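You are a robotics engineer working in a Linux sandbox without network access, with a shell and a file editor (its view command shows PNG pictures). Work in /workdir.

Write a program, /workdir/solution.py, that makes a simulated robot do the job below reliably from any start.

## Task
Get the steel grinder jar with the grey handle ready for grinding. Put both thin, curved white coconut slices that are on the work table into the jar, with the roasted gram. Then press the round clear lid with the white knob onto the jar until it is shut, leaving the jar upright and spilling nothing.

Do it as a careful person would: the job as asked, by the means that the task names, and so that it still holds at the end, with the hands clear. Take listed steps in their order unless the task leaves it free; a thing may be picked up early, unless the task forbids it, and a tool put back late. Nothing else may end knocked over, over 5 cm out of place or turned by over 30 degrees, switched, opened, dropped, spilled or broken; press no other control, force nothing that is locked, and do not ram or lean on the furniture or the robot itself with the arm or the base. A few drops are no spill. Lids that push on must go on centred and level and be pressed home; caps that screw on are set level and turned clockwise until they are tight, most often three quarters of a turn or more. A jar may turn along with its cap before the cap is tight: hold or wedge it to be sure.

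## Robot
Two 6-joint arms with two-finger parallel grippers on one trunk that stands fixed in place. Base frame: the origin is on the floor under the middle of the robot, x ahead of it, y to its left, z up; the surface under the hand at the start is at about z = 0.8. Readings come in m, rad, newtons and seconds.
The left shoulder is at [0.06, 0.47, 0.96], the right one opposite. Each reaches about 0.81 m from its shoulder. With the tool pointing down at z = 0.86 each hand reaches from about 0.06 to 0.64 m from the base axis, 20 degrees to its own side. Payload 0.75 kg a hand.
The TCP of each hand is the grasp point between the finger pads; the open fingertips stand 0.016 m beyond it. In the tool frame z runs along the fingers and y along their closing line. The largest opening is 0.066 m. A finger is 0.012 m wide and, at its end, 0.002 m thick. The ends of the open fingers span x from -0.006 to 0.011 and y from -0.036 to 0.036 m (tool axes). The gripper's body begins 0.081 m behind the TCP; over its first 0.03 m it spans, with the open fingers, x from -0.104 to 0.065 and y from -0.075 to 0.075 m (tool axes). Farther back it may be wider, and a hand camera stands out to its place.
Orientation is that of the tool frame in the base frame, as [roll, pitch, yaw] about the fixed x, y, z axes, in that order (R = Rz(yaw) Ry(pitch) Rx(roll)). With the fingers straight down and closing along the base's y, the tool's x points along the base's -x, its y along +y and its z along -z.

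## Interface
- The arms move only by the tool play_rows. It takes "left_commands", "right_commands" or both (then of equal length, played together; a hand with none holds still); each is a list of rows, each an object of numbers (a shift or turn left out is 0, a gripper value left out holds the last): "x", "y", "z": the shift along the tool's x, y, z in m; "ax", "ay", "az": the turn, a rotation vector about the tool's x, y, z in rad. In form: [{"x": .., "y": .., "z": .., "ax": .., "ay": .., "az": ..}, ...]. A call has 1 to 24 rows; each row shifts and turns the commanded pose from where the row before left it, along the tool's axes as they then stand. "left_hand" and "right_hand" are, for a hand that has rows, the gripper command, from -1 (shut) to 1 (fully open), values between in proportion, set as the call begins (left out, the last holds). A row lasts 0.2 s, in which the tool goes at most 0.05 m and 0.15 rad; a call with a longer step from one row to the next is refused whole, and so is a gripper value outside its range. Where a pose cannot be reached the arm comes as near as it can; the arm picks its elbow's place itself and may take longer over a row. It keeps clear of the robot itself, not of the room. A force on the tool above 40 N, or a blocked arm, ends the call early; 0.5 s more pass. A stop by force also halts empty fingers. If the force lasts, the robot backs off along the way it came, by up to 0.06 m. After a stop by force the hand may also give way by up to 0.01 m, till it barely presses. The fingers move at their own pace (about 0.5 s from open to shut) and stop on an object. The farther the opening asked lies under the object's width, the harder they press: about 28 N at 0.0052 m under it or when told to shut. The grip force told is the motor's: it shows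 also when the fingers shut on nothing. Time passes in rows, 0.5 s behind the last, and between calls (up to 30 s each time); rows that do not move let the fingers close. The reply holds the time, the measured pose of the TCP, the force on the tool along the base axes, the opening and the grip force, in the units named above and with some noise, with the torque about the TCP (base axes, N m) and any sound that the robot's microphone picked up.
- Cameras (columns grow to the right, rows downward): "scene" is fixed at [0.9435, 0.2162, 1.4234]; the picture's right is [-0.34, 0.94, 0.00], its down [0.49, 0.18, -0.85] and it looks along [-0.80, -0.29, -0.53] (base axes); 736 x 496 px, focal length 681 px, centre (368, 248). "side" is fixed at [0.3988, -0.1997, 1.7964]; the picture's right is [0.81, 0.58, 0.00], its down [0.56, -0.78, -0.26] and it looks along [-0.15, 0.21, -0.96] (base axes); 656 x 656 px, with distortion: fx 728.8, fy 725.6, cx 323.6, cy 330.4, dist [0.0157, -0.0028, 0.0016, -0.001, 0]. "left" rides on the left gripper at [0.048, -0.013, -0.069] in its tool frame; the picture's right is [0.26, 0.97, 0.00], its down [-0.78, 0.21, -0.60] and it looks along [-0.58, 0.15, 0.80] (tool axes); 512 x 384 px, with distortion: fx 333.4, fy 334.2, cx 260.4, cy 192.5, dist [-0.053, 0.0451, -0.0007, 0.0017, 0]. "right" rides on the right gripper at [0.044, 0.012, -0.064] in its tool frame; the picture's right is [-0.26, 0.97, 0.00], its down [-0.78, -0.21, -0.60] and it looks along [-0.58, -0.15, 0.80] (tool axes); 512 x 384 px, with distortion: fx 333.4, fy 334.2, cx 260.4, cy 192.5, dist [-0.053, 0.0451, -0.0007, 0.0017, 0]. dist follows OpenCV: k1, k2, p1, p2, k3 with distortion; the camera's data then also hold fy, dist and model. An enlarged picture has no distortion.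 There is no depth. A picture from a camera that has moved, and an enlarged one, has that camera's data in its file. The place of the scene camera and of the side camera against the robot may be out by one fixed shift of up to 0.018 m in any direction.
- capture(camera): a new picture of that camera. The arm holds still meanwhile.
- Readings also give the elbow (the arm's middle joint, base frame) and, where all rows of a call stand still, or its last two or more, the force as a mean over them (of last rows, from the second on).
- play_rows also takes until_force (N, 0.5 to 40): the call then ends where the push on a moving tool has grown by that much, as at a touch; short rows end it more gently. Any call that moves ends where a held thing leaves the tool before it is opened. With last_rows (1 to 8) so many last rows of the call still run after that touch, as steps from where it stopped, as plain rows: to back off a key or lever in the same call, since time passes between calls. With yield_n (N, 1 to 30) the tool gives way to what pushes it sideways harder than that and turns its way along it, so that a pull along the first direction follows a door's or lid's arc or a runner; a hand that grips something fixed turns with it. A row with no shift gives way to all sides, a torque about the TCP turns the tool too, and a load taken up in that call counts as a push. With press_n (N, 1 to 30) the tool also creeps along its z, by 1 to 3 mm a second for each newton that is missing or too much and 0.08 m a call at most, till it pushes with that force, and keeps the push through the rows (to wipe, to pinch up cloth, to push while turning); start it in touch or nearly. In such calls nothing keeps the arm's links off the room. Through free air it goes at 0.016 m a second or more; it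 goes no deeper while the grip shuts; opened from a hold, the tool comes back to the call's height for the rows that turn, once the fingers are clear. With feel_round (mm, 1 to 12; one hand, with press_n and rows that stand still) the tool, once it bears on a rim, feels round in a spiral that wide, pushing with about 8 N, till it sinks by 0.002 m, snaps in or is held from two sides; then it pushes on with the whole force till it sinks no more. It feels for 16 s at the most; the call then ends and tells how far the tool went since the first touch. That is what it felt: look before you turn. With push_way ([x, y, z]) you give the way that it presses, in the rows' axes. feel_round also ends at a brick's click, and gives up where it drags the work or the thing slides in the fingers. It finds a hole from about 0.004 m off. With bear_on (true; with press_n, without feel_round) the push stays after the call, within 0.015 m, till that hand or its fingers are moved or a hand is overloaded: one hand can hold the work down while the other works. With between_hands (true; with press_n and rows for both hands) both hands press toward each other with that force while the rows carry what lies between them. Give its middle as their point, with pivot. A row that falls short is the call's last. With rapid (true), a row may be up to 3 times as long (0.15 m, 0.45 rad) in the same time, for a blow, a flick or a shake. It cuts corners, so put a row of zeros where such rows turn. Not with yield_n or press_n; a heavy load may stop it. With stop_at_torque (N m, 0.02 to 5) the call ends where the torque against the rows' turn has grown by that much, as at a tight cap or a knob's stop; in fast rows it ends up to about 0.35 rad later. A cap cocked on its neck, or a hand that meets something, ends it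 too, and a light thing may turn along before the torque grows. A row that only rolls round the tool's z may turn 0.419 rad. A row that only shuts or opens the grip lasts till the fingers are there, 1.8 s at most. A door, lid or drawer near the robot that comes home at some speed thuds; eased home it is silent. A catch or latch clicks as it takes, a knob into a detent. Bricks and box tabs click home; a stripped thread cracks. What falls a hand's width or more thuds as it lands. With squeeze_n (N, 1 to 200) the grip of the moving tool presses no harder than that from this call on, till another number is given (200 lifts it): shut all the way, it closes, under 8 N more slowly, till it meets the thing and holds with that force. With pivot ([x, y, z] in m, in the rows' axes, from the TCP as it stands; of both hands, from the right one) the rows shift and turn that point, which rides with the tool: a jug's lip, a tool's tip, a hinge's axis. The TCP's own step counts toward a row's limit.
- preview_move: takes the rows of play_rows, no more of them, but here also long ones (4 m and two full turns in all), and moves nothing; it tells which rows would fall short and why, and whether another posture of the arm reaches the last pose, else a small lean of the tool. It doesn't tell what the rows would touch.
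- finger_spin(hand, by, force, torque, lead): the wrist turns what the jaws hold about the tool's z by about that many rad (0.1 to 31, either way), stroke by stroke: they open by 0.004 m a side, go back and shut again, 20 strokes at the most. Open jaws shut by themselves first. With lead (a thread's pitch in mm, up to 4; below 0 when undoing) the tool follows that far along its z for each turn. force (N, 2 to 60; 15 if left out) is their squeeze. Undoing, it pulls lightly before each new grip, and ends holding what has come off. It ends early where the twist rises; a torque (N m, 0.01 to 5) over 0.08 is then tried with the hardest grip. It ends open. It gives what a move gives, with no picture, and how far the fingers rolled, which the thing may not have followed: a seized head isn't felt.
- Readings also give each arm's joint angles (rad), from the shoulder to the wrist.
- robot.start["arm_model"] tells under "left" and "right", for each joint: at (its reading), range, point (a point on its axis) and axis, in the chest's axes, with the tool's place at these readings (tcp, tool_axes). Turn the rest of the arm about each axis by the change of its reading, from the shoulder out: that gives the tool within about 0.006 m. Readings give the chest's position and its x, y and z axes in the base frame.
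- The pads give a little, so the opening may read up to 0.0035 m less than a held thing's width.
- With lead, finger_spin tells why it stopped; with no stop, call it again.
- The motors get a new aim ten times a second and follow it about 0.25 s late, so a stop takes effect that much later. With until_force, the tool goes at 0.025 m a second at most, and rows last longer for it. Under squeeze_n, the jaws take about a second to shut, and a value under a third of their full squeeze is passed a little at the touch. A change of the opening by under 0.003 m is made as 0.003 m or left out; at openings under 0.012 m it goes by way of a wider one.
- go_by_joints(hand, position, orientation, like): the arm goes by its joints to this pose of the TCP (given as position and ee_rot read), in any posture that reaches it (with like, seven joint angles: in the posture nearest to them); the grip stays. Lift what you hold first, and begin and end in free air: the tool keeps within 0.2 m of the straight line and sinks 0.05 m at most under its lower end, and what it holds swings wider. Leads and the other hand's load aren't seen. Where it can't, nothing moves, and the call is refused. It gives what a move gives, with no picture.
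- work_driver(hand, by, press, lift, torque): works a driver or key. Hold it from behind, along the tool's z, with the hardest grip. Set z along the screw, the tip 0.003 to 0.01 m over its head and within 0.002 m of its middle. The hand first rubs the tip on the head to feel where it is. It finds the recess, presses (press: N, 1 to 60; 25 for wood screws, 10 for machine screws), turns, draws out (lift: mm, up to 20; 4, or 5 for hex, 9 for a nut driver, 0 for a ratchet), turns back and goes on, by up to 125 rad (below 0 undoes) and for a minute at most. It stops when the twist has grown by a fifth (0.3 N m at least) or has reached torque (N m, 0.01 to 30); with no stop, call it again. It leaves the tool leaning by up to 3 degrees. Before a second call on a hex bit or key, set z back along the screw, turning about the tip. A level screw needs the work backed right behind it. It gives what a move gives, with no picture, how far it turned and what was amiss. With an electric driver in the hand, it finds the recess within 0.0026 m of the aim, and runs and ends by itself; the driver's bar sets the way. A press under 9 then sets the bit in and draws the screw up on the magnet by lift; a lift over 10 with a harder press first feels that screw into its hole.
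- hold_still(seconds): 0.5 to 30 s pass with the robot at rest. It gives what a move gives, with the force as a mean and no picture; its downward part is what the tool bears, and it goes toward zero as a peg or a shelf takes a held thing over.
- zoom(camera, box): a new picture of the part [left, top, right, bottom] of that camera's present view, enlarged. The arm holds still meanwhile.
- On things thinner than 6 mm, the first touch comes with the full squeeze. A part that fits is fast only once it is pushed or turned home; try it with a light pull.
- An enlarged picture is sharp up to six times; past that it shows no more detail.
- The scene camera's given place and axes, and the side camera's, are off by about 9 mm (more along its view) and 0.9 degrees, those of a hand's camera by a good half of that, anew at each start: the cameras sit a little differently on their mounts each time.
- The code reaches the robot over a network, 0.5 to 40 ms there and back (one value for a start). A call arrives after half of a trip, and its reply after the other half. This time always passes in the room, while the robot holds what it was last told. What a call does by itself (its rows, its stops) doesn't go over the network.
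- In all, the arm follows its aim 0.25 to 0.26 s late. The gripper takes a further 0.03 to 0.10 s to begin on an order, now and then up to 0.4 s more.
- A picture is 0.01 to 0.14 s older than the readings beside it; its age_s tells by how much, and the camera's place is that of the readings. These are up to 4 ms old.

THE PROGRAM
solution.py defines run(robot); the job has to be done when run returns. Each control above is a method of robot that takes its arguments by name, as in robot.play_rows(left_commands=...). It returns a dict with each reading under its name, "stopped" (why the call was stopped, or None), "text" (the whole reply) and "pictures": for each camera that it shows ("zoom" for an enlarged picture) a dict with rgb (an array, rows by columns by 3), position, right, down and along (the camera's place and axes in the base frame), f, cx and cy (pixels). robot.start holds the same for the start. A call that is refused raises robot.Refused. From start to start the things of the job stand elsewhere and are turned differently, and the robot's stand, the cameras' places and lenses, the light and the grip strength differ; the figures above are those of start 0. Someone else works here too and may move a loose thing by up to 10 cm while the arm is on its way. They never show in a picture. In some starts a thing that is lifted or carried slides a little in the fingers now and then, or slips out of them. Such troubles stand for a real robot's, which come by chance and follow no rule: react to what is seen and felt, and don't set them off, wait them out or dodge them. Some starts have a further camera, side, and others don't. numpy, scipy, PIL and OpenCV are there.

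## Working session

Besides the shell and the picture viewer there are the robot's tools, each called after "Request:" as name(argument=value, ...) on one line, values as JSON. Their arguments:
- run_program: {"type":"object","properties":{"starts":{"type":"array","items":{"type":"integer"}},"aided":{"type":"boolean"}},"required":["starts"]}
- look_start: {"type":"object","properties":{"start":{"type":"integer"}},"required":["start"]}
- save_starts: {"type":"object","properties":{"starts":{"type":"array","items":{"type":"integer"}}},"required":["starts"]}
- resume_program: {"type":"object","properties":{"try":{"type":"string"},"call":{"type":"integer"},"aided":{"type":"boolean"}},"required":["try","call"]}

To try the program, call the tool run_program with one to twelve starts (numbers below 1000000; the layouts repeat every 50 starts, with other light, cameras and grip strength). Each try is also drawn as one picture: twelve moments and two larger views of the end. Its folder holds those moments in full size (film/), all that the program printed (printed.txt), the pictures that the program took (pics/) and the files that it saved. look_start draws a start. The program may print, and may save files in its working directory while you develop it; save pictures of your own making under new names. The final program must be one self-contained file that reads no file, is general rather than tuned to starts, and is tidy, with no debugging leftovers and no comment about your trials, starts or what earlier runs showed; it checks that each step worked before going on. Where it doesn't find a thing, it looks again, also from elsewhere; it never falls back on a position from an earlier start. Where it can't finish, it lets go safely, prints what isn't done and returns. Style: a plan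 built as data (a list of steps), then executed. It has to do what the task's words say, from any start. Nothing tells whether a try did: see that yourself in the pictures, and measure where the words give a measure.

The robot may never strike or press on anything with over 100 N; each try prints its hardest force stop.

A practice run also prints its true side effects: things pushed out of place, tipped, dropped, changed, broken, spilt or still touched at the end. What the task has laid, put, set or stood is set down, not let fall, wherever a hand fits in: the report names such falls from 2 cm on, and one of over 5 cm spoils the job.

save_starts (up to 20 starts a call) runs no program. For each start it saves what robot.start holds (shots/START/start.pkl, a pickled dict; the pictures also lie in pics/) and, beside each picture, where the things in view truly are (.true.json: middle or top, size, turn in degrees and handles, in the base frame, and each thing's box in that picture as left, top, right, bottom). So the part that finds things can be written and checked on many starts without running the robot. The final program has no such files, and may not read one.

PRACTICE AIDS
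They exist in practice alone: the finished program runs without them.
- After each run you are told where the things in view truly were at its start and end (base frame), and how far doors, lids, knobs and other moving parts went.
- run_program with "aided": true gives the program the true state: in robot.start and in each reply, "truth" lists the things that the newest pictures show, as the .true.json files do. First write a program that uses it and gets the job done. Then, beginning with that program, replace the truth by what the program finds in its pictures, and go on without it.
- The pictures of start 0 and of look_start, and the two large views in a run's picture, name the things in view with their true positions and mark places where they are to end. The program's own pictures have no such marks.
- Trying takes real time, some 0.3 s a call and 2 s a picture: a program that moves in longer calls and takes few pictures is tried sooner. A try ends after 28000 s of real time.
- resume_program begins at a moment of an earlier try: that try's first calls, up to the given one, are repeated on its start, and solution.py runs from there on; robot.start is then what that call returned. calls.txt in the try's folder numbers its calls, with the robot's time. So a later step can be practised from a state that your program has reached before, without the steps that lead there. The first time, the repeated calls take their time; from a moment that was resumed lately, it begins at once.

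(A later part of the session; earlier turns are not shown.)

```bash
cd /workdir && sed -n 900,1300p solution.py
```

```text
# ------------------------------------------------------------------------ choosing hand poses

PITCHES = np.radians([0, -10, 10, -20, 20, -30, 30])
HEADINGS = np.radians(np.arange(0, 360, 15))
NO_POINTS = np.zeros((0, 3))
PUSH_OPENING = 0.012
PUSH_LEANS = np.radians([(pitch, 0) for pitch in range(-40, 41, 10)] + [(0, roll) for roll in (-20, 20, -38, 38)]
                        + list(product((-25, 25), (-25, 25))))     # pitch and roll
LID_OPENING = 0.055
KNOB = np.array([0.0, 0.0, 0.045])      # where the TCP grips the lid, from the lid's foot
ROOM = 0.006                            # the least that the hand keeps from the things
TRUNK = (0.185, 0.835)                  # the x of the front of the robot's base plate, and the z of its top
CLIMB = 0.145                           # how far from the jar's middle a slice is raised to the rim
GATE = 0.07                             # and where it begins to cross it


@dataclass(frozen=True)
class Load:
    """A thing in the fingers."""
    pitch: float            # of the hand when the thing is level
    foot: np.ndarray        # a point that it stands on, in the tool frame
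    points: np.ndarray      # its outline, in the tool frame
    width: float
    headroom: float = 0.0   # of the fingertips over the jar's rim, as it may swing down between them


@dataclass(frozen=True)
class Option:
    """A pose of the hand for some purpose; the more awkward, the more it costs."""
    cost: float
    pose: np.ndarray
    pitch: float = 0.0
    opening: float = OPEN
    way: tuple = ()         # further poses that the hand has to pass
    load: Load = None       # what the fingers will hold

    def holding(self, foot, points, *sizes):
        to_tool = np.linalg.inv(self.pose)
        return replace(self, load=Load(self.pitch, place(to_tool, foot), place(to_tool, points), *sizes))


@lru_cache
def hand_surface(opening):
    """Points all over the fingers, the camera and the gripper's body."""
    sections = [finger_corners(side, opening).reshape(-1, 4, 3) for side in (-1, 1)]
    fingers = [np.linspace(finger[:-1], finger[1:], 6).reshape(-1, 3) for finger in sections]
    parts = [box(np.linspace(back, front, 8), np.linspace(-half, half, round(half / 0.005)), (z, z - 0.015, z - 0.03))
             for back, front, half, z in HAND_PARTS]
    return np.vstack(fingers + parts)


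def clearance(points, jar, lid=None):
    """The least distance from these points to the jar, the lid and the robot's body."""
    def over(sideways, upward):
        return np.hypot(np.maximum(sideways, 0), np.maximum(upward, 0)).min()

    x, y, z = place(np.linalg.inv(jar), points).T
    radius = np.hypot(x, y)
    least = min(over(np.abs(radius - 0.056) - 0.004, z - JAR_TOP), over(radius - 0.066, z - 0.04),
                over(np.max([0.053 - x, x - 0.104 - 0.14 * z, np.abs(y) - 0.016], 0), z - 0.113),
                over(points[:, 0] - TRUNK[0], points[:, 2] - TRUNK[1]))
    if lid is not None:
        x, y, z = place(np.linalg.inv(lid), points).T
        least = min(least, over(np.hypot(x, y) - 0.06, z - 0.02), over(np.hypot(x, y) - 0.016, z - 0.047))
    return least


def fingertips_at(spot, heading, pitch, roll=0.0):
    """The hand's pose with its fingertips round a spot of the table, and their lowest edge on it."""
    height = 0.005 * abs(np.sin(pitch)) + (PUSH_OPENING / 2 + 0.002) * abs(np.sin(roll))
    return hand_pose(spot + UP * height, heading, pitch, roll, FINGERTIP)


def cross_grasps(arc):
    """Grasps across a slice. It is so thin that only upright fingers, their tips on the table, can lift it."""
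    for way, side, skew in product(np.linspace(-0.012, 0.012, 5), (-1, 1), np.radians([0, -10, 10, -20, 20])):
        pose = fingertips_at(arc.at(way), arc.facing + way / arc.radius + side * np.pi / 2 + skew, 0.0)
        grasp = Option((130 * way) ** 2 + 6 * abs(skew), pose, 0.0, 0.022)
        yield grasp.holding(arc.middle, arc.outline, 0.007, 0.015)


def end_grasps(arc):
    """Grasps on both ends of a slice so tightly curved that, pinched across, it would roll over."""
    spot = (arc.line[0] + arc.line[-1]) / 2 + 0.003 * direction(arc.facing)
    for pitch, flip in product(np.radians([0, 10]), (np.pi, 0.0)):
        grasp = Option(12 * pitch + 0.5 * (flip == 0), fingertips_at(spot, arc.facing + flip, pitch), pitch)
        yield grasp.holding(arc.middle, arc.outline, 0.042, 0.0065)


def slice_pushes(arc, shift, aside, cost):
    """Strokes of the fingertips along the table, so far off a slice's middle, that push it by about `shift`."""
    angle = np.arctan2(shift[1], shift[0])
    ahead, across = direction(angle), direction(angle + np.pi / 2)
    lane = arc.line.mean(0) + aside * across
    along, off = (arc.line - lane) @ ahead, np.abs((arc.line - lane) @ across)
    if off.min() > 0.004:
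        return
    start = lane + ahead * (along[off < 0.013].min() - 0.016)
    for heading, (pitch, roll) in product(angle + HEADINGS[::2], PUSH_LEANS):
        pose = fingertips_at(start, heading, pitch, roll)
        askew = abs(np.sin(heading - angle)) + np.sin(arc.facing - angle) ** 2
        way = tuple(shifted(pose, share * (shift + 0.01 * ahead)) for share in np.linspace(0, 1, 9)[1:])
        yield Option(cost + 2 * abs(pitch) + 4 * abs(roll) + 1.5 * askew, pose, pitch, PUSH_OPENING, way)


def over_the_rim(jar, pose, load, offset):
    """The pose shifted so that a slice is just higher than the jar's rim, and so far off its middle."""
    lowest = min(place(pose, load.points)[:, 2].min() - 0.0065,
                 place(pose, fingertips(load.width))[:, 2].min() - load.headroom)
    shift = (jar[:3, 3] + offset - place(pose, FINGERTIP)) * [1, 1, 0]
    return shifted(pose, shift + UP * (TABLE + JAR_TOP - lowest))


def slice_drops(jar, load, outward):
    """Poses that hold a slice just over the gram, when it has come over the rim from `outward`.

    The fingertips stay over the spindle's top. The slice gets under the rim soonest with its back trailing.
    """
    opening = max(round(load.width + 0.006, 3), 0.018)
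    asides, rolls = ((0.0,), (0,)) if load.width > 0.02 else ((0.0, -0.012, 0.012), (0, -10, 10, -20, 20))
    back, tips = load.foot - load.points.mean(0), fingertips(opening)
    for heading, pitch, roll, ahead, aside in product(HEADINGS, PITCHES, np.radians(rolls), (-0.001, 0.007), asides):
        pose = hand_pose(jar[:3, 3] + UP * JAR_TOP, heading, pitch, roll, (ahead, aside, -0.017))
        x, y, z = (place(pose, load.points) - jar[:3, 3] * [1, 1, 0]).T
        radii = np.hypot(x, y)
        if radii.max() < 0.045:
            way = tuple(over_the_rim(jar, pose, load, distance * outward) for distance in (CLIMB, GATE))
            floor = np.where(radii < 0.016, SPINDLE + 0.004, GRAM + 0.006)
            lift = max((floor - z).max(), SPINDLE + 0.004 - place(pose, tips)[:, 2].min())
            cost = (3 * abs(pitch) + 3 * abs(roll) + max(1 - radii.min() / 0.012, 0)
                    + 0.5 * (1 - outward @ pose[:3, :3] @ back / np.linalg.norm(back)))
            for height in lift + np.array([0.0, 0.002, 0.005, 0.01]):
                fall = z.mean() + height - GRAM
                yield Option(cost + 400 * (fall - 0.013), shifted(pose, UP * height), pitch, opening, way)


def way_in(jar, drop, load, outward):
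    """Poses that lead a slice over the jar's rim and under it again as soon as may be, lest it fall far."""
    body = np.vstack([hand_surface(round(load.width, 3)), load.points])
    for distance in np.arange(0.038, -0.02, -0.003):
        inside = over_the_rim(jar, drop, load, distance * outward)
        dipped = shifted(inside, -UP * (load.headroom + 0.004))
        if clearance(place(dipped, body), jar) > ROOM * 0.6:
            break
    return [inside, dipped, shifted(drop, UP * 0.01)]


def knob_grasps(lid, pitches):
    """Grasps on the knob of a lid at this pose; leaning toward the camera spoils its view."""
    for heading, pitch in product(HEADINGS, pitches):
        pose = lid @ hand_pose(KNOB, heading, pitch, point=(0.002, 0.0, 0.0))
        grasp = Option(3 * abs(pitch) + 10 * max(pitch, 0), pose, pitch, LID_OPENING)
        yield grasp.holding(lid[:3, 3], place(lid, LID_BODY), 0.028)


def viewpoints(target, distance, slant, pitch):
    """Poses from which the hand's camera sees a target at this distance and slant from above."""
    for heading in HEADINGS:
        eye = target + distance * (UP * np.cos(slant) - direction(heading) * np.sin(slant))
        yield Option(distance * 10 + slant * 5, hand_pose(eye, heading, pitch, point=CAMERA), pitch)


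def cheapest(arm, options, jar, lid=None):
    """The cheapest option that an arm can come down to clear of jar and lid, or None."""
    twist, ranked = arm.twist(arm.pose), []
    for option in options:
        poses = option.pose, *option.way[:1], *option.way[-1:]
        stretch = max(np.linalg.norm(arm.wrist(pose) + UP * 0.02) for pose in poses)
        if stretch < WRIST_REACH - 0.003 and all(abs(arm.twist(pose)) < 2.9 for pose in poses):
            strain = 70 * max(stretch - 0.562, 0) + 0.2 * abs(arm.twist(option.pose) - twist)
            ranked.append(replace(option, cost=option.cost + strain))
    best = None
    for option in sorted(ranked, key=lambda option: option.cost):
        if best and option.cost >= best.cost:
            break
        body = hand_surface(option.opening)
        if all(clearance(place(pose, body), jar, lid) > ROOM for pose in (option.pose, *option.way)):
            way = arm.way_up(option.pose)
            room = clearance(np.vstack([place(pose, body) for pose in way]), jar, lid)
            cost = option.cost + 400 * max(0.013 - room, 0)
            if room > ROOM and (not best or cost < best.cost):
                if all(arm.joints_for(pose) is not None for pose in (way[0], way[-1], *option.way)):
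                    best = replace(option, cost=cost)
    return best


# ----------------------------------------------------------------------------------- the job

# Poses of the left hand for looking over the table (x, y, z, heading and pitch in degrees);
# the right hand mirrors them.
SURVEY = ((0.20, 0.27, 1.10, -15, -12), (0.22, 0.08, 1.08, -15, -12), (0.38, 0.36, 1.08, -105, -10),
          (0.36, 0.20, 1.00, -95, 0), (0.50, 0.22, 1.02, 175, -10), (0.34, 0.04, 1.00, 70, -5))
SURVEY_SHIFTS = ((0.0, 0.0), (0.0, -0.03), (0.0, 0.05))     # for looking again from elsewhere
SPARE_SPOTS = box(np.arange(0.065, 0.25, 0.02), np.arange(-0.28, 0.29, 0.02), [TABLE])    # from the near edge
AROUND_RIM = cylinder((0.08, 0.09), (0.07, 0.15))
SLICES = 2
SLICE_SQUEEZE = 7.5     # a slice breaks under a firm grip
HANDOVER_COST = 15.0
OFF_THE_LATCH = np.array([-0.0008, 0.0, 0.0])   # the latch stands close beside the lid's way down
EMPTY = 0.0007          # the opening under which the fingers hold nothing


class Job:
    """What is known of the things, and the actions that the plan is made of."""

    def __init__(self, robot):
        self.mishaps = Trouble, robot.Refused, ValueError, cv2.error    # the last two from useless pictures
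        self.arms = [Arm(robot, name) for name in ("left", "right")]
        self.table = None
        self.misses = 0                 # surveys in a row that did not find everything
        self.jar = self.lid = None      # poses of their feet
        self.lid_in_hand = None
        self.lid_aim = OFF_THE_LATCH    # where the lid is aimed, from the jar's middle
        self.slices = []                # those on the table
        self.released = 0               # the slices let go over the gram
        self.loaded = 0                 # the slices known to lie in the jar
        self.parked = False

    def other(self, arm):
        return self.arms[arm is self.arms[0]]

    @property
    def snapped(self):
        return any(arm.snapped for arm in self.arms)

    @property
    def shut(self):
        """Whether the lid was heard to go home, and was last seen to sit on the jar."""
        if self.lid is None or not self.snapped:
            return False
        return np.linalg.norm(self.lid[:3, 3] - self.jar[:3, 3] - UP * SEAT) < 0.007 and tilt_of(self.lid) < 0.05

    # Looking.

    def look(self, arm, points=None):
        """A picture from a hand. A whole one is placed by the table's grain, and refines the hand's pose."""
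        view = arm.capture(points)
        view.mask_fingers()
        modelled = view.hand
        if points is None and self.table.settle(view):
            arm.touch_up = view.hand @ np.linalg.inv(modelled)
        else:
            view.hand, view.pose = arm.touch_up @ view.hand, arm.touch_up @ view.pose
        return view

    def watch(self, worker):
        """An enlarged picture of the jar's top from the hand that isn't working."""
        return self.look(self.other(worker), place(self.jar, AROUND_RIM))

    def sweep(self, arm, take):
        """Pictures of the table from all round, each made by take()."""
        self.other(arm).park()
        arm.rise()
        arm.grip(OPEN)
        ahead, aside = SURVEY_SHIFTS[self.misses % len(SURVEY_SHIFTS)]
        views = []
        for x, y, z, heading, pitch in SURVEY:
            position = x + ahead, arm.side * (y + aside), z
            arm.move(hand_pose(position, arm.side * np.radians(heading), np.radians(pitch)))
            views.append(take())
        arm.park()
        return views

    def calibrate(self):
        """Calibrates both arms on their first sweeps, and gives the pictures of these."""
        shots = []
        for arm in self.arms:
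            views = self.sweep(arm, arm.capture)
            find_mount(arm, views)
            for view in views:
                arm.locate(view)
                view.mask_fingers()
                shots.append((arm, view))
        self.table = TableMap(shots)
        return [view for _, view in shots]

    def survey(self):
        """Finds the jar, the lid and the slices anew."""
        if self.table is None:
            views = self.calibrate()
        else:
            views = [view for arm in self.arms for view in self.sweep(arm, lambda: self.look(arm))]
        self.misses += 1
        self.slices = []
        area = Grid(WORK_AREA, 0.002)
        jar, self.lid = find_jar(views, area), find_standing(views, LID_RING, area)
        if self.lid is None and self.jar is not None:
            self.lid = find_standing(views, LID_RING, Grid.around(self.jar[:2, 3], 0.06, 0.002), TABLE + SEAT, 5)
            jar = self.jar if jar is None and self.lid is not None else jar
        if jar is None or self.lid is None:
            raise Trouble(f"the {'jar' if jar is None else 'lid'} is not in sight")
        self.jar = jar
        if self.loaded < SLICES:
            hidden = place(jar, JAR_BODY), place(jar, JAR_HANDLE), place(self.lid, LID_BODY)
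            area = Grid(WORK_AREA, 0.001)
            self.slices = find_slices(paleness(views, area, hidden), area, not self.released)[:SLICES]
            counts = [self.released, SLICES - len(self.slices)]
            counts.append(self.count_slices() if any(counts) else 0)
            self.loaded = self.released = int(np.median(counts))
        if len(self.slices) + self.loaded >= SLICES:
            self.misses = 0

    def look_down(self, target):
        """Brings the hand that gets there best to look straight down on a target; gives that arm."""
        options = [option for slant, pitch in ((0, -25), (6, -20), (12, -10))
                   for option in viewpoints(target, 0.23, np.radians(slant), np.radians(pitch))]
        choices = [(cheapest(arm, options, self.jar), arm) for arm in self.arms]
        choices = [(option.cost + 3 * apart(arm.pose[:3, 3], target), option, arm) for option, arm in choices if option]
        if not choices:
            raise Trouble("no hand can look down on the jar")
        _, option, arm = min(choices, key=lambda choice: choice[0])
        self.post_watcher(arm, option.pose[:3, 3])
        arm.grip(OPEN)
        arm.travel(option.pose)
        return arm

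    def count_slices(self):
        """How many slices are to be seen in the jar."""
        for _ in range(3):
            arm = self.look_down(np.r_[self.jar[:2, 3], GRAM])
            if self.check_jar(arm):
                view = self.look(arm, place(self.jar, cylinder((0.06, GRAM - TABLE))))
                return slices_in_jar(view, self.jar)
        raise Trouble("the jar does not stay put")

    def post_watcher(self, worker, *places):
        """Brings the other hand to where it sees the jar and keeps off the worker at these places."""
        watcher, rim = self.other(worker), self.jar[:3, 3] + UP * 0.1
        options = []
        for distance, slant, pitch in ((0.4, 49, 20), (0.47, 49, 20), (0.5, 58, 28), (0.6, 62, 30)):
            for option in viewpoints(rim, distance, np.radians(slant), np.radians(pitch)):
                spot = option.pose[:3, 3]
                if all(apart(spot, each) > 0.22 and watcher.side * (spot - each)[1] > 0.15 for each in (rim, *places)):
                    sight = np.linspace(spot, rim, 12)[:-2]
                    free = min([0.11] + [apart(point, each) for point in sight for each in places])
                    cost = 3 * apart(spot, watcher.pose[:3, 3]) - 8 * watcher.side * (spot - rim)[1] - 60 * free
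                    options.append(replace(option, cost=option.cost + cost))
        choice = cheapest(watcher, options, self.jar)
        if choice is None:
            watcher.park()
        elif np.abs(gap(watcher.pose, choice.pose)).max() > 0.05:
            watcher.travel(choice.pose)
            watcher.grip(OPEN)
            self.look(watcher)

    def check_jar(self, worker):
        """Measures the jar anew with both hands' cameras; tells whether it has stayed where it was."""
        before, own = self.jar, self.look(worker)
        jar = fit_band([own, self.watch(worker)], JAR_RIM, before)
        if jar is None or apart(jar[:3, 3], before[:3, 3]) > 0.004:
            views = [own, self.look(self.other(worker))]
            centre = search_band(views, JAR_RIM, Grid.around(before[:2, 3], 0.12, 0.002))[0]
            views[1] = self.look(self.other(worker), AROUND_RIM + np.r_[centre, TABLE])
            jar = find_jar(views, Grid.around(centre, 0.01, 0.002))
        if jar is None:
            raise Trouble("the jar is no longer in sight")
        self.jar = jar
        return apart(jar[:3, 3], before[:3, 3]) < 0.004

    # Picking up and putting down.

    def choose_pick(self, grasps, goals, lid):
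        """The arm and the grasp by which a thing is best brought to one of goals(arm, grasp), or handed over."""
        plans = []
        for pitch, arm in product(PITCHES, self.arms):
            least = min((cost for cost, _, _ in plans), default=np.inf)
            grasp = cheapest(arm, (each for each in grasps if each.pitch == pitch and each.cost < least), self.jar, lid)
            if grasp and grasp.cost < least:
                goal = cheapest(arm, goals(arm, grasp), self.jar)
                plans.append((grasp.cost + (goal.cost if goal else HANDOVER_COST), arm, grasp))
        return min(plans, key=lambda plan: plan[0], default=(None, None, None))[1:]

    def approach(self, arm, grasp):
        """Brings the open hand to a little over a grasp, and gives its picture from there."""
        self.post_watcher(arm, grasp.pose[:3, 3])
        arm.rise()
        arm.grip(grasp.opening)
        arm.travel(grasp.pose)
        way = arm.way_up(grasp.pose)
        arm.move(way[5], 0.03)
        open_jar_near = self.lid[2, 3] < TABLE + SEAT / 2 and apart(grasp.pose[:3, 3], self.jar[:3, 3]) < 0.3
        if open_jar_near and not self.check_jar(arm):
            raise Trouble("the jar has been moved")
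        arm.move(way[3], 0.02)
        arm.move(arm.raised(grasp.pose, 0.028), 0.02)
        return self.look(arm)

    def lift(self, arm, grasp):
        arm.load = replace(grasp.load, width=arm.opening)
        arm.move(arm.raised(arm.pose, 0.014), 0.012, within=0.004)
        self.check_load(arm)

    @staticmethod
    def check_load(arm):
        if arm.opening < max(arm.load.width - 0.006, EMPTY):
            raise Trouble("it has slipped in the fingers")

    @staticmethod
    def let_go(arm, wider=0.012):
        arm.grip(np.clip(arm.opening + wider, 0.018, OPEN))
        arm.load = None
```

```bash
cd /workdir && sed -n 1300,1660p solution.py
```

```text
        arm.load = None
        arm.rise()

    def carry(self, arm, pose):
        """Brings the load level to over or under a pose, and then to it. It stays low where the way is free."""
        level = hand_pose(place(pose, arm.load.foot), heading_of(pose), arm.load.pitch, point=arm.load.foot)
        way = np.linspace(arm.pose[:3, 3], level[:3, 3], 20) * [1, 1, 0] + UP * (TABLE + 0.05)
        free = clearance(way, self.jar, self.lid) > 0.025 + np.linalg.norm(arm.load.points[:, :2], axis=1).max()
        height = TABLE + (0.043 if free else JAR_TOP + 0.025)
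        for end in (arm.pose, level):
            arm.move(arm.raised(end, height - place(end, arm.load.foot)[2]), 0.02)
        arm.move(pose, 0.02)
        self.check_load(arm)

    def spare_spots(self, shoulder, start):
        """Free spots of the table, each with a cost that grows away from `start` and out of easy reach."""
        for spot in SPARE_SPOTS + [self.table.near_edge, 0.0, 0.0]:
            room = clearance(LID_BODY + spot, self.jar, self.lid)
            if room > 0.015 and all(apart(spot, arc.middle) > 0.09 for arc in self.slices):
                yield 100 * max(apart(spot, shoulder), 0.5) + 100 * max(0.05 - room, 0) + 10 * apart(spot, start), spot

    def set_down(self, arm):
        """Puts the load on a free spot of the table, within reach of the arm nearest to the jar."""
        shoulder = min((each.shoulder for each in self.arms), key=lambda point: apart(point, self.jar[:3, 3]))
        options = [Option(cost, hand_pose(spot, heading, arm.load.pitch, point=arm.load.foot))
                   for cost, spot in self.spare_spots(shoulder, arm.pose[:3, 3]) for heading in HEADINGS]
        spot = cheapest(arm, options, self.jar, self.lid)
        if spot is None:
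            raise Trouble("there is no free spot to put it down")
        self.other(arm).park()
        self.carry(arm, arm.raised(spot.pose, 0.025))
        self.look(arm)
        arm.lower(shifted(spot.pose, -UP * 0.002))
        arm.ease()
        self.let_go(arm)

    def free_hands(self):
        """Puts down whatever is held, and takes the hands up."""
        for arm in self.arms:
            arm.play([arm.command] * 5)
            if arm.load is not None and arm.opening > EMPTY and arm.squeeze > 1.5 and not self.shut:
                self.set_down(arm)
            elif arm.load is not None or arm.squeeze > 1.5:
                self.let_go(arm)
            arm.rise()

    # The slices.

    def awkward(self, spot, arm):
        """How hard it would be for an arm to get a slice from this spot of the table."""
        spot = np.r_[spot[:2], TABLE]
        room = min([clearance(spot[None], self.jar, self.lid)] + [apart(spot, arc.middle) for arc in self.slices])
        return 100 * np.maximum([0.1 - room, apart(spot, arm.shoulder) - 0.54,
                                 2 * (self.table.near_edge + 0.09 - spot[0])], 0).sum()

    def gateway(self, arm, start):
        """The side from which a slice comes to the jar: near, off the handle, and open enough to get it back."""
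        def cost(outward):
            climb, gate = (self.jar[:3, 3] + distance * outward for distance in (CLIMB, GATE))
            spots = np.vstack([np.linspace(start, climb, 5), np.linspace(climb, gate, 3)])
            nearest = min(apart(spot, self.jar[:3, 3]) for spot in np.linspace(start, climb, 20))
            return (10 * apart(start, climb) + 0.25 * sum(self.awkward(spot, arm) for spot in spots)
                    + 300 * max(0.09 - nearest, 0))

        return min((outward for outward in direction(HEADINGS) if outward @ self.jar[:3, 0] < 0.6), key=cost)

    def drops(self, arm, grasp):
        return slice_drops(self.jar, grasp.load, self.gateway(arm, grasp.pose[:3, 3]))

    def choose_grasp(self, grasps):
        """The arm and the grasp for a slice, with the fingertips on the table and off the other slice if may be."""
        others, rated = np.vstack([NO_POINTS] + [arc.line for arc in self.slices]), []
        for grasp in grasps:
            x, y, _ = (place(np.linalg.inv(grasp.pose), others) - FINGERTIP).T
            in_the_way = (np.abs(x) < 0.011) & (np.abs(y) < grasp.opening / 2 + 0.008)
            overhang = self.table.near_edge + 0.003 - place(grasp.pose, fingertips(grasp.opening))[:, 0].min()
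            rated.append(replace(grasp, cost=grasp.cost + 5 * in_the_way.sum() + 600 * max(overhang, 0)))
        return self.choose_pick(rated, self.drops, self.lid)

    def come_to_slice(self, arm, option, arc):
        if not shows_slice(self.approach(arm, option), arc):
            raise Trouble("the slice is no longer where it was")

    @staticmethod
    def land(arm, pose):
        """Rests the fingertips on the table; tells how far over the pose they have met it."""
        met = min(arm.touch_down(shifted(pose, -UP * 0.002)) - 0.002, (arm.pose - pose)[2, 3])
        if met > 0.0035:
            raise Trouble("a finger has landed on something")
        if met < -0.005:
            raise Trouble("the fingertips have missed the table")
        return met

    def pinch(self, arm, grasp):
        """Brings the fingertips down on both sides of a slice, and shuts them gently."""
        for _ in range(4):
            self.land(arm, grasp.pose)
            if abs((np.linalg.inv(grasp.pose) @ arm.pose)[0, 3]) < 0.0028:
                arm.grip(max(grasp.load.width - 0.012, 0.0), SLICE_SQUEEZE)
                if arm.opening < grasp.load.width - 0.005:
                    raise Trouble("the fingers have missed the slice")
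                if arm.opening < grasp.load.width + 0.005:
                    return
                arm.grip(grasp.opening)
            arm.move(arm.raised(grasp.pose, 0.012), 0.012)
        raise Trouble("the fingers do not close on the slice")

    def landing(self, push):
        """Where the fingertips feel for the table: at the start of a stroke, unless that is beyond the edge."""
        return push.pose if place(push.pose, FINGERTIP)[0] > self.table.near_edge + 0.008 else push.way[-1]

    def choose_push(self, arc):
        """The arm and the stroke that push a slice toward where an upright hand can get at it."""
        def awkward(spot):
            return min(self.awkward(spot, arm) for arm in self.arms)

        def can_land(push):
            spot = place(self.landing(push), FINGERTIP)
            return spot[0] > self.table.near_edge + 0.008 and min(apart(spot, each) for each in arc.line) > 0.015

        room, shifts = min(clearance(arc.line, self.jar, self.lid), ROOM), []
        for shift in np.vstack([length * direction(HEADINGS) for length in (0.04, 0.07, 0.1)]):
            gain = awkward(arc.middle) - awkward(arc.middle + shift)
            swept = np.linspace(arc.line, arc.line + shift, 8).reshape(-1, 3)
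            if gain > 0.5 and clearance(swept, self.jar, self.lid) > room - 0.002:
                shifts.append((shift, 10 * np.linalg.norm(shift) - gain))
        for asides in ((0.0,), (-0.008, 0.008), (-0.015, 0.015)):
            pushes = [push for (shift, cost), aside in product(shifts, asides)
                      for push in slice_pushes(arc, shift, aside, cost) if can_land(push)]
            choices = [(arm, push) for arm in self.arms if (push := cheapest(arm, pushes, self.jar, self.lid))]
            if choices:
                return min(choices, key=lambda choice: choice[1].cost)
        return None, None

    def push_slice(self, arm, push, arc):
        """Makes a stroke with the fingertips just over the table."""
        self.come_to_slice(arm, push, arc)
        landing = self.landing(push)
        arm.move(shifted(landing, UP * 0.02), 0.02)
        skim = UP * (self.land(arm, landing) + 0.0008)
        for pose in (landing, push.pose):
            arm.move(shifted(pose, UP * 0.015), 0.02)
        arm.lower(shifted(push.pose, skim))
        for pose in (push.pose, *push.way):
            arm.move(shifted(pose, skim), 0.008)
            if apart(arm.pose[:3, 3], pose[:3, 3]) > 0.008:
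                raise Trouble("the fingertips have caught on something")
        arm.rise()

    def lay_slice(self, arm, drop, outward):
        """Takes a slice from beside the jar over its rim, and lets it go over the gram."""
        arm.move(over_the_rim(self.jar, drop.pose, arm.load, GATE * outward), 0.015, within=0.0015)
        arm.move(over_the_rim(self.jar, drop.pose, arm.load, 0.052 * outward), 0.012)
        self.check_load(arm)
        self.released += 1
        for pose in way_in(self.jar, drop.pose, arm.load, outward):
            arm.move(pose, 0.012)
        if arm.lower(drop.pose, 0.005) > 0.015:
            raise Trouble("the hand does not get down to the gram")
        self.let_go(arm, drop.opening - arm.opening)

    def load_slice(self):
        """Brings one slice from the table onto the gram, or else to where it is easier to get at."""
        if not self.slices:
            raise Trouble("no slice is in sight on the table")
        arc = self.slices.pop(0)
        arm, grasp = self.choose_grasp(end_grasps(arc) if arc.tight else cross_grasps(arc))
        if arm is None:
            arm, push = self.choose_push(arc)
            if arm is not None:
                return self.push_slice(arm, push, arc)
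            arm, grasp = self.choose_grasp(cross_grasps(arc))
        if arm is None:
            raise Trouble("no hand can get at the slice")
        self.come_to_slice(arm, grasp, arc)
        self.pinch(arm, grasp)
        self.lift(arm, grasp)
        for _ in range(3):
            jar, outward = self.jar, self.gateway(arm, arm.pose[:3, 3])
            drop = cheapest(arm, slice_drops(jar, arm.load, outward), jar, self.lid)
            if drop is None:
                return self.set_down(arm)
            self.post_watcher(arm, arm.pose[:3, 3], drop.way[0][:3, 3])
            self.carry(arm, drop.way[0])
            if self.check_jar(arm):
                self.lay_slice(arm, replace(drop, pose=shifted(drop.pose, (self.jar - jar)[:3, 3])), outward)
                self.loaded = min(self.count_slices(), self.released)
                return
        raise Trouble("the jar does not stay put")

    # The lid.

    def seats(self, arm, grasp):
        """The hand's poses with the lid, held by this grasp, on the jar."""
        return knob_grasps(frame(position=self.jar[:3, 3] + UP * SEAT), [grasp.pitch])

    def take_lid(self):
        """Lifts the lid by its knob; gives the arm and the grasp."""
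        arm, grasp = self.choose_pick(list(knob_grasps(self.lid, PITCHES)), self.seats, None)
        if arm is None:
            raise Trouble("no hand can get at the lid")
        lid = fit_band([self.approach(arm, grasp)], LID_RING, self.lid, 3)
        if lid is None:
            raise Trouble("the lid is no longer where it was")
        pose = shifted(grasp.pose, lid[:3, 3] - self.lid[:3, 3])
        if arm.lower(pose) > 0.003:
            raise Trouble("a finger has landed on something")
        arm.move(pose, 0.012, within=0.0015)
        arm.grip(0.0)
        if not 0.022 < arm.opening < 0.035:
            raise Trouble("the fingers have missed the lid's knob")
        self.lid_in_hand, self.lid = np.linalg.inv(arm.pose) @ lid, None
        self.lift(arm, grasp)
        arm.rise()
        return arm, grasp

    def bring_lid(self, arm, grasp):
        """Carries the lid to a little over the jar, wherever that now is; tells whether the arm reaches there."""
        for _ in range(3):
            seat = cheapest(arm, self.seats(arm, grasp), self.jar)
            if seat is None:
                return False
            self.post_watcher(arm)
            arm.travel(seat.pose)
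            arm.move(arm.raised(seat.pose, 0.04), 0.02)
            self.check_load(arm)
            if self.check_jar(arm):
                return True
        raise Trouble("the jar does not stay put")

    def held_lid(self, arm):
        """The lid's pose: its tilt as the other hand sees it, its place as this one does."""
        self.check_load(arm)
        own, other = self.look(arm), self.watch(arm)
        lid = fit_band([own, other], LID_RING, own.hand @ self.lid_in_hand, 5, (0.012, 0.005, 0.002))
        if lid is None:
            raise Trouble("the lid does not show in the fingers")
        for view, free in ((other, 5), (own, 3)):
            refined = fit_band([view], LID_RING, lid, free, (0.003, 0.002))
            lid = lid if refined is None else refined
        self.lid_in_hand = np.linalg.inv(own.hand) @ lid
        return lid

    def seated_hand(self, arm, shift):
        """The hand's pose, turned as little as may be, that holds the lid level and so far off its seat."""
        lid = self.held_lid(arm)
        change = np.r_[self.jar[:3, 3] + UP * SEAT + shift - lid[:3, 3], np.cross(lid[:3, 2], UP)]
        return nudge(change, lid[:3, 3]) @ arm.pose

    def seat_lid(self, arm):
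        """Lowers the lid until its skirt is inside the jar's rim; tells whether it got there.

        A lid that catches on the rim leans toward the side that it has to go to. One that stays
        level has met the latch.
        """
        aside = self.jar[:3, :3] @ self.lid_aim
        for height in (0.02, 0.011):
            arm.move(self.seated_hand(arm, aside + UP * height), 0.012, within=0.0015)
        arm.lower(self.seated_hand(arm, aside), 0.002)
        lid = np.linalg.inv(self.jar) @ self.held_lid(arm)
        if lid[2, 3] + LID_RING.radius * tilt_of(lid) < JAR_TOP - 0.0007:
            return True
        way = lid[:3, 2] * [1, 1, 0] if tilt_of(lid) > 0.025 else OFF_THE_LATCH
        self.lid_aim = self.lid_aim + 0.001 * way / np.linalg.norm(way)
        arm.ease()
        return False

    def press(self, arm):
        """Presses straight down, harder and harder, until the lid snaps home or the arm nears its limit."""
        start = arm.pose
        for _ in range(14):
            if self.snapped or arm.force[2] > 28 or np.linalg.norm(arm.force) > 35:
                break
            arm.move(shifted(start, UP * (arm.pose[2, 3] - start[2, 3] - 0.004)), 0.012)
        arm.ease()

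    def close_jar(self):
        """Takes the lid by its knob, sets it on the jar and presses it home."""
        arm, grasp = self.take_lid()
        self.lid_aim = OFF_THE_LATCH
        for each in self.arms:
            each.snapped = False
        for _ in range(5):
            if not self.bring_lid(arm, grasp):
                return self.set_down(arm)
            try:
                if self.seat_lid(arm):
                    self.press(arm)
            except Trouble as trouble:
                self.check_load(arm)
                print(f"while setting the lid on: {trouble}")
            if self.snapped:
                break
        else:
            raise Trouble("the lid does not go home")
        self.lid = frame(position=self.jar[:3, 3] + UP * SEAT)
        self.let_go(arm)
        arm = self.look_down(self.lid[:3, 3] - UP * 0.04)
        self.lid = fit_band([self.look(arm), self.watch(arm)], LID_RING, self.lid, 5, (0.01, 0.005, 0.002))

    def clear_hands(self):
        for arm in self.arms:
            arm.park()
        self.parked = True


@dataclass(frozen=True)
class Step:
    name: str
    act: object
    done: object
    tries: int


PLAN = [
    Step("find the jar, its lid and the slices", Job.survey, lambda job: job.lid is not None and job.slices, 4),
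    Step("put the first slice into the jar", Job.load_slice, lambda job: job.loaded >= 1, 14),
    Step("put the second slice into the jar", Job.load_slice, lambda job: job.loaded >= 2, 14),
    Step("press the lid shut", Job.close_jar, lambda job: job.shut, 6),
    Step("take the hands clear", Job.clear_hands, lambda job: job.parked, 2),
]


def carry_out(job, step):
    """Tries a step until its check holds; before each further try, looks at everything anew."""
    for attempt in range(step.tries):
        try:
            if attempt:
                job.free_hands()
                job.survey()
            if not step.done(job):
                step.act(job)
            if step.done(job):
                return True
        except job.mishaps as trouble:
            print(f"{step.name}: {trouble}")
    return False


def run(robot):
    job = Job(robot)
    for index, step in enumerate(PLAN):
        if not carry_out(job, step):
            for tidy_up in (job.free_hands, job.clear_hands):
                try:
                    tidy_up()
                except job.mishaps as trouble:
                    print(f"while stopping: {trouble}")
            print("Not done: " + "; ".join(later.name for later in PLAN[index:]) + ".")
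            return
    print("Done: both slices are in the jar and its lid is shut.")
```

```bash
cd /workdir && cat > dev/speck.py <<'E'
import sys,glob,cv2,numpy as np
def specks(run):
    fs=sorted(glob.glob(f'/workdir/runs/{run}/film/*.png'))
    a,b=(cv2.imread(f).astype('f4') for f in (fs[0],fs[-1]))
    d=cv2.GaussianBlur((b-a)[...,1],(0,0),0.8)
    top=cv2.morphologyEx(d,cv2.MORPH_TOPHAT,np.ones((11,11)))
    m=(top>25)&(d>25)
    n,l,st,c=cv2.connectedComponentsWithStats(m.astype('u1'))
    out=[]
    for i in range(1,n):
        if st[i,4]>80: continue
        own=(l==i).astype('u1'); ring=(cv2.dilate(own,np.ones((17,17)))>0)&(cv2.dilate(own,np.ones((7,7)))==0)
        if np.percentile(np.abs(d[ring]),80)<12 and top[l==i].max()>40:
            out.append((c[i].round().astype(int).tolist(),int(st[i,4]),int(top[l==i].max())))
    return out,fs[-1]
if __name__=='__main__':
    for r in sys.argv[1:]: print(r,specks(r)[0])
E
python3 dev/speck.py $(ls runs | grep -E '^(036|037|046|047|049|050|051|052|053|054)_'); awk '{print}' runs/054_start41/calls.txt | sed -n 1,5p; wc -l runs/054_start41/calls.txt
```

```text
036_start10 []
036_start12 [([364, 245], 38, 42), ([390, 396], 27, 42)]
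036_start16 [([319, 118], 12, 41), ([249, 277], 22, 43)]
036_start19 [([264, 240], 63, 126)]
036_start20 [([588, 147], 21, 52), ([472, 357], 62, 51)]
036_start21 [([470, 307], 5, 42)]
036_start24 [([206, 79], 20, 43), ([27, 154], 14, 52), ([450, 247], 76, 44)]
036_start9 []
037_start14 [([468, 1], 51, 69), ([192, 97], 22, 46), ([361, 305], 22, 134)]
037_start15 [([430, 67], 19, 46)]
037_start17 [([222, 214], 10, 46)]
037_start2 [([612, 149], 31, 82), ([262, 309], 9, 40)]
037_start22 []
037_start23 [([285, 248], 24, 50)]
037_start25 [([221, 93], 33, 46), ([280, 213], 12, 53), ([306, 256], 8, 69)]
037_start27 [([355, 126], 8, 70), ([277, 153], 13, 44), ([309, 264], 14, 97)]
037_start29 [([344, 149], 48, 53), ([397, 261], 17, 130), ([99, 397], 35, 53)]
037_start5 [([208, 0], 12, 74), ([300, 89], 29, 41), ([325, 91], 12, 49), ([309, 100], 22, 41), ([337, 284], 37, 41)]
046_start0 []
046_start1 [([220, 137], 21, 40), ([275, 272], 33, 71), ([258, 290], 16, 43)]
046_start14 [([468, 1], 51, 69), ([192, 97], 22, 46)]
046_start16 [([318, 111], 5, 44), ([319, 118], 12, 41), ([249, 277], 22, 43)]
046_start19 [([264, 240], 64, 126), ([309, 287], 5, 52), ([261, 293], 5, 46)]
046_start24 [([206, 79], 20, 42), ([27, 154], 14, 52), ([450, 247], 76, 44)]
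046_start27 [([277, 153], 13, 44)]
046_start4 []
046_start5 [([208, 0], 12, 74), ([325, 91], 12, 47), ([309, 100], 17, 42), ([292, 235], 5, 54), ([302, 235], 2, 44), ([253, 243], 11, 77), ([320, 386], 7, 67)]
046_start9 [([410, 202], 4, 41), ([351, 219], 16, 54)]
047_start1 [([258, 290], 16, 43)]
047_start19 [([264, 240], 63, 126)]
047_start25 [([221, 93], 33, 46)]
047_start27 [([277, 153], 13, 44)]
047_start5 [([208, 0], 12, 74), ([312, 3], 42, 40), ([300, 89], 29, 42), ([325, 92], 11, 49), ([309, 100], 22, 41), ([244, 267], 5, 49)]
047_start9 [([305, 253], 9, 78)]
049_start16 [([318, 111], 5, 44), ([319, 118], 12, 41), ([249, 277], 22, 43)]
049_start2 [([612, 148], 29, 82), ([262, 309], 9, 40)]
049_start21 []
049_start24 [([205, 79], 19, 42), ([27, 154], 14, 52), ([50, 162], 5, 42), ([450, 247], 76, 44)]
049_start25 [([221, 93], 33, 46), ([280, 213], 12, 53)]
049_start28 [([412, 352], 49, 50)]
049_start4 [([378, 218], 17, 123)]
050_start0 []
050_start12 [([378, 247], 15, 47), ([390, 396], 31, 42)]
050_start23 [([276, 254], 33, 93), ([368, 376], 12, 70)]
050_start26 [([427, 177], 8, 81)]
050_start3 [([341, 290], 6, 62), ([456, 353], 69, 84)]
050_start6 [([258, 241], 31, 55), ([264, 308], 5, 42)]
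051_start10 []
051_start12 [([286, 260], 6, 46), ([390, 396], 27, 41)]
051_start26 []
051_start5 [([208, 0], 12, 74), ([312, 3], 46, 41), ([300, 89], 29, 42), ([325, 92], 11, 48), ([309, 100], 22, 41), ([255, 303], 25, 46), ([307, 311], 22, 41), ([290, 312], 8, 41)]
051_start7 [([130, 265], 64, 49), ([349, 295], 7, 42)]
051_start8 [([422, 111], 49, 48), ([390, 120], 31, 56), ([518, 129], 71, 41), ([75, 329], 36, 42)]
052_start30 [([196, 284], 19, 102), ([205, 301], 7, 47)]
052_start31 []
052_start32 [([436, 294], 7, 66)]
052_start33 [([354, 39], 66, 56), ([208, 321], 5, 55), ([90, 365], 68, 74)]
052_start34 []
052_start35 [([77, 153], 79, 83)]
053_start30 [([477, 79], 26, 48), ([521, 99], 3, 48), ([196, 284], 19, 99), ([205, 301], 7, 47)]
054_start36 [([352, 307], 51, 50), ([319, 322], 32, 53)]
054_start37 [([236, 25], 28, 48), ([227, 50], 19, 90), ([226, 323], 58, 92), ([401, 388], 25, 140)]
054_start38 [([88, 273], 59, 78)]
054_start39 [([330, 96], 1, 40)]
054_start40 [([260, 266], 11, 51)]
054_start41 [([319, 85], 8, 42), ([220, 261], 22, 151), ([93, 298], 52, 54)]
1 5.4 s play_rows
2 6.9 s play_rows
3 8.4 s play_rows
4 10.8 s play_rows
5 10.8 s capture
279 runs/054_start41/calls.txt
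```

```bash
cd /workdir && cat dev/dbg.py dev/build.sh dev/lg.sh dev/sm.sh; cat shots/0/*.true.json 2>/dev/null | head -0; ls shots/0 shots/0/* | head -20
```

```text
# ==== dev wrapper
import pickle, time
np.set_printoptions(linewidth=200, suppress=True, precision=4)
_LOG=open('log.txt','w'); _V=[]; _ST={'truth':None,'last':{},'t':0}
def _log(*a): print('%6.1f #%d'%(_ST['t'],_ST.get('n',0)),*a,file=_LOG,flush=True)
def _slim(v): return dict(v.__dict__,rgb=v.rgb.astype('u1'))
def _mm(x): return (np.asarray(x)*1e3).round(1)
def _wrap(cls,name,post):
    f=getattr(cls,name) if cls else globals()[name]
    def g(*a,**k):
        t=time.process_time()
        try: r=f(*a,**k)
        except Trouble as e: _log('!!',name,e); raise
        post(r,time.process_time()-t,*a,**k); return r
    if cls: setattr(cls,name,g)
    else: globals()[name]=g
def _truth(rep):
    for t in rep.get('truth') or []:
        if t['name'] in('coconut slice','jar spindle','grinder jar lid'):
            k=t['name']+str(t.get('size',[0])[0] if t['name']=='coconut slice' else ''); c=np.array(t['centre']); o=_ST['last'].get(k)
            if o is None or np.abs(o[0]-c).max()>0.0009 or o[1]!=t.get('tilt'):
                _ST['last'][k]=(c,t.get('tilt')); _log('      truth',k,c,t.get('tilt'),t.get('yaw'))
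def _note(r,dt,arm,rep):
    _ST['t']=rep['t']; ex=[l for l in rep['text'].split('\n') if not l.startswith(('left','right','chest','t:','stops so far','stopped'))]
    _log('    ',arm.name[0],_mm(arm.pose[:3,3]),'F',arm.force,'w',arm.opening,'g',rep[arm.name+'_finger_force'],rep.get('stopped') or '',ex or ''); _truth(rep)
_wrap(Arm,'note',_note)
def _look(v,dt,job,arm,points=None):
    v.truth=dict(_ST['last']); _V.append(_slim(v)); _log('look',len(_V)-1,arm.name,'' if points is None else 'zoom %.1f'%(v.lens[0,0]/333),'touch',_mm(gap(arm.modelled(arm.joints,arm.errors),arm.pose)))
_wrap(Job,'look',_look)

_wrap(Job,'calibrate',lambda r,dt,job:(_V.extend(map(_slim,r)),_log('calib %.1fs'%dt,'edge',_mm(job.table.near_edge))))
_wrap(Job,'survey',lambda r,dt,job:_log('survey %.1fs'%dt,'jar',_mm(job.jar[:2,3]),round(np.degrees(np.arctan2(job.jar[1,0],job.jar[0,0]))),'lid',_mm(job.lid[:3,3]),[(_mm(a.middle[:2]).tolist(),_mm([a.radius,a.length,a.width]).tolist(),round(a.merit,2)) for a in job.slices]))
_wrap(Job,'choose_pick',lambda r,dt,job,*a:_log('pick none') if r[0] is None else _log('pick %.1fs'%dt,'open',r[1].opening,r[0].name,_mm(r[1].pose[:3,3]),'pitch',round(np.degrees(r[1].pitch)),'roll',round(np.degrees(r[1].pose[2,1])),'twist %.1f cost %.1f'%(r[0].twist(r[1].pose),r[1].cost)))
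_wrap(Job,'bring_lid',lambda r,dt,job,arm,*a:_log('bring %.1fs'%dt,r))
_wrap(Job,'carry',lambda r,dt,job,arm,p:_log('carried',_mm(place(p,FINGERTIP)-job.jar[:3,3]),'pitch',round(-np.degrees(np.arcsin(p[2,0]))),'roll',round(np.degrees(p[2,1])),'twist %.1f'%arm.twist(p)))
_wrap(Job,'lay_slice',lambda r,dt,job,arm,d,*a:_log('laid',_mm(d.pose[:3,3]-job.jar[:3,3]),'cost %.1f'%d.cost))
_wrap(Job,'lift',lambda r,dt,job,arm,*a:_log('lifted',arm.opening))
_wrap(Job,'check_jar',lambda r,dt,job,*a:_log('jar',r,_mm(job.jar[:2,3])))
_wrap(Job,'count_slices',lambda r,dt,job:_log('count',r))
_wrap(Job,'held_lid',lambda r,dt,job,arm:_log('held lid',_mm(r[:3,3]-job.jar[:3,3]),np.degrees(r[:2,2]).round(2),'in hand',_mm(job.lid_in_hand[:3,3]),np.degrees(job.lid_in_hand[:2,2]).round(2)))
_wrap(Job,'press',lambda r,dt,job,arm:_log('pressed',job.snapped,arm.force))
_wrap(Job,'seat_lid',lambda r,dt,job,arm:_log('seated',r))
_wrap(Job,'push_slice',lambda r,dt,job,*a:_log('pushed'))
_wrap(Job,'pinch',lambda r,dt,job,arm,*a:_log('shut on',arm.opening,arm.squeeze))
_wrap(Arm,'touch_down',lambda r,dt,arm,p:_log('touched',_mm(gap(p,arm.pose)[:3]),arm.force[2]))
_wrap(Job,'set_down',lambda r,dt,job,arm:_log('set down'))
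_wrap(Arm,'lower',lambda r,dt,arm,p,*a:_log('lowered',_mm(gap(p,arm.pose))))
_wrap(None,'shows_slice',lambda r,dt,*a:_log('shows',r))
_wrap(None,'fit_band',lambda r,dt,v,b,p,free=2,*a:_log('  fit',len(v),'jar' if b is JAR_RIM else 'lid',free,None if r is None else (_mm(r[:3,3]),np.degrees(r[:2,2]).round(2))))
_sij=slices_in_jar
def slices_in_jar(view,jar):
    n=_sij(view,jar); view.jar=jar
    t=sum(1 for k,(c,_) in _ST['last'].items() if k.startswith('coconut') and apart(c,jar[:3,3])<0.055 and 0.85<c[2]<0.9)
    view.count=t if _ST['last'] else None
    _V[-1].update(jar=jar,count=view.count)
    _log('in jar: seen',n,'true',view.count,'WRONG' if _ST['last'] and n!=t else '')
    return t if _ST['last'] and _TRUE_COUNT else n
PLAN=[replace(s,act=getattr(Job,s.act.__name__ if s.act.__name__!='g' else 'survey')) for s in PLAN]
_TRUE_COUNT=False; _KEEP=True
_run=run
_REPLAY=None   # (run, call)
class _Proxy:
    def __init__(self,robot):
        self._r=robot; self.Refused=robot.Refused; self.start=robot.start; self.queue=[]
        if _REPLAY:
            D=pickle.load(open(f'/workdir/runs/{_REPLAY[0]}/replies.pkl','rb')); self.start=D[0]; self.queue=D[1:_REPLAY[1]+1]
        self.rec=[self.start]
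    def __getattr__(self,name):
        def call(**k):
            r=self.queue.pop(0) if self.queue else getattr(self._r,name)(**k)
            self.rec.append(r if _KEEP else None); _ST['n']=len(self.rec)-1
            if name in('capture','zoom'): _truth(r)
            return r
        return call
def run(robot):
    robot=_Proxy(robot); t0=time.time()
    try: _run(robot)
    finally:
        import resource; _log('real time',time.time()-t0,time.strftime('%H:%M:%S'),'MB',resource.getrusage(resource.RUSAGE_SELF).ru_maxrss>>10)
        if _KEEP: pickle.dump(robot.rec,open('replies.pkl','wb'))
        pickle.dump(dict(survey=[],extra=_V,truth=robot.start.get('truth')),open('views.pkl','wb'))
#!/bin/bash
# no arg: final; "dbg": with logging wrapper; further args: more files appended
cd /workdir; cat dev/src/*.py > solution.py; for f in "$@"; do cat dev/$f.py >> solution.py; done; python3 -c "import ast;ast.parse(open('solution.py').read())"
#!/bin/bash
# lg.sh RUN FROM TO : log lines between two calls
awk -v a=$2 -v b=$3 '{n=substr($2,2)+0} n>=a&&n<=b' /workdir/runs/$1/log.txt | grep -v " look \|  fit " | sed "s/\['stops so far.*//" | cut -c1-150
#!/bin/bash
for r in "$@"; do echo "== $r $(python3 /workdir/dev/speck.py $r | cut -d' ' -f2- | sed 's/(\[[^]]*\], [0-9]*, [2-7][0-9]),\? \?//g')"; grep "shut on\|!!\|pick\|pushed\|set down\|seated\|pressed\|WRONG\|survey\|bring\|jar False\|touched\|carried\|laid" /workdir/runs/$r/log.txt | python3 -c "
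import sys,re
out=[]
for l in sys.stdin:
    p=l.split(); n=p[1]; k=p[2]; r=' '.join(p[3:])
    if k=='survey': out.append('S%d'%r.count('(['))
    elif k=='pick': out.append('| pick '+('none' if r=='none' else p[6][0]+re.search(r'pitch (\S+)',r).group(1)+' c'+p[-1]))
    elif k=='touched': out.append('fz'+p[-1])
    elif k=='shut': out.append('w%.1f g%s'%(float(p[4])*1e3,p[5]))
    elif k=='carried': out.append('carried p%s r%s'%re.search(r'pitch (\S+) roll (\S+)',r).groups())
    elif k=='laid': out.append('laid z'+re.search(r'(\S+) ?\]',r).group(1))
    elif k=='pressed': out.append('pressed '+p[3]+' '+p[-1])
    elif k=='!!': out.append(n+' !!'+r[:70])
    else: out.append(k+' '+r[:30])
print(' '.join(out))"; done
shots/0/start.pkl

shots/0:
pics
start.pkl

shots/0/pics:
000_left.json
000_left.png
000_left.true.json
000_right.json
000_right.png
000_right.true.json
000_scene.json
000_scene.png
000_scene.true.json
000_side.json
000_side.png
000_side.true.json
```

```bash
cd /workdir && awk '$2>=280 && $2<=360' runs/054_start41/calls.txt | tr '\n' ';'; echo; ls runs/054_start41/pics/*.png | xargs -n1 basename | tr '\n' ' '; cat runs/054_start41/pics/000_scene.json
```

```text
118 283.4 s play_rows;119 284.9 s play_rows;120 284.9 s capture;121 286.9 s play_rows;122 292.2 s play_rows;123 296.4 s play_rows;124 297.7 s play_rows;125 297.7 s capture;126 297.9 s zoom;127 299.6 s play_rows;128 301.4 s play_rows;129 301.4 s capture;130 302.8 s play_rows;131 303.7 s play_rows;132 304.6 s play_rows;133 305.6 s play_rows;134 306.5 s play_rows;135 307.4 s play_rows;136 308.4 s play_rows;137 309.3 s play_rows;138 310.5 s play_rows;139 312.1 s play_rows;140 313.6 s play_rows;141 316.3 s play_rows;142 317.8 s play_rows;143 319.2 s play_rows;144 321.7 s play_rows;145 327.1 s play_rows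;146 331.8 s play_rows;147 335.9 s play_rows;148 335.9 s capture;149 336.1 s zoom;150 339.4 s play_rows;151 340.3 s play_rows;152 341.3 s play_rows;153 342.2 s play_rows;154 343.7 s play_rows;155 345.4 s play_rows;156 347.0 s play_rows;157 349.5 s play_rows;158 350.6 s play_rows;159 352.0 s play_rows;160 353.7 s play_rows;161 355.4 s play_rows;162 357.4 s play_rows;
000_left.png 000_right.png 000_scene.png 000_side.png 007_left.png 009_left.png 013_left.png 016_left.png 019_left.png 025_left.png 033_right.png 035_right.png 039_right.png 042_right.png 046_right.png 052_right.png 059_left.png 065_right.png 066_zoom.png 069_right.png 108_left.png 110_left.png 114_left.png 116_left.png 119_left.png 124_left.png 130_right.png 132_right.png 136_right.png 138_right.png 140_right.png 145_right.png 151_left.png 157_right.png 158_zoom.png 161_right.png 182_right.png 183_zoom.png 202_right.png 206_left.png 207_zoom.png 208_zoom.png 211_left.png 215_right.png 216_zoom.png 220_right.png 235_right.png 236_zoom.png 251_right.png 254_left.png 255_zoom.png 256_zoom.png 259_right.png 264_left.png 265_zoom.png 268_left.png 282_left.png 283_zoom.png 284_left.png 285_zoom.png 290_left.png 291_zoom.png 297_left.png 298_zoom.png 304_left.png 305_zoom.png 313_right.png 317_left.png 318_zoom.png {"position": [0.568, 0.4489, 1.6449], "right": [-0.8526, 0.5226, 0.0], "down": [0.4409, 0.7193, -0.5369], "along": [-0.2806, -0.4577, -0.8437], "f": 681.4, "cx": 368.0, "cy": 248.0, "age_s": 0.058}
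```

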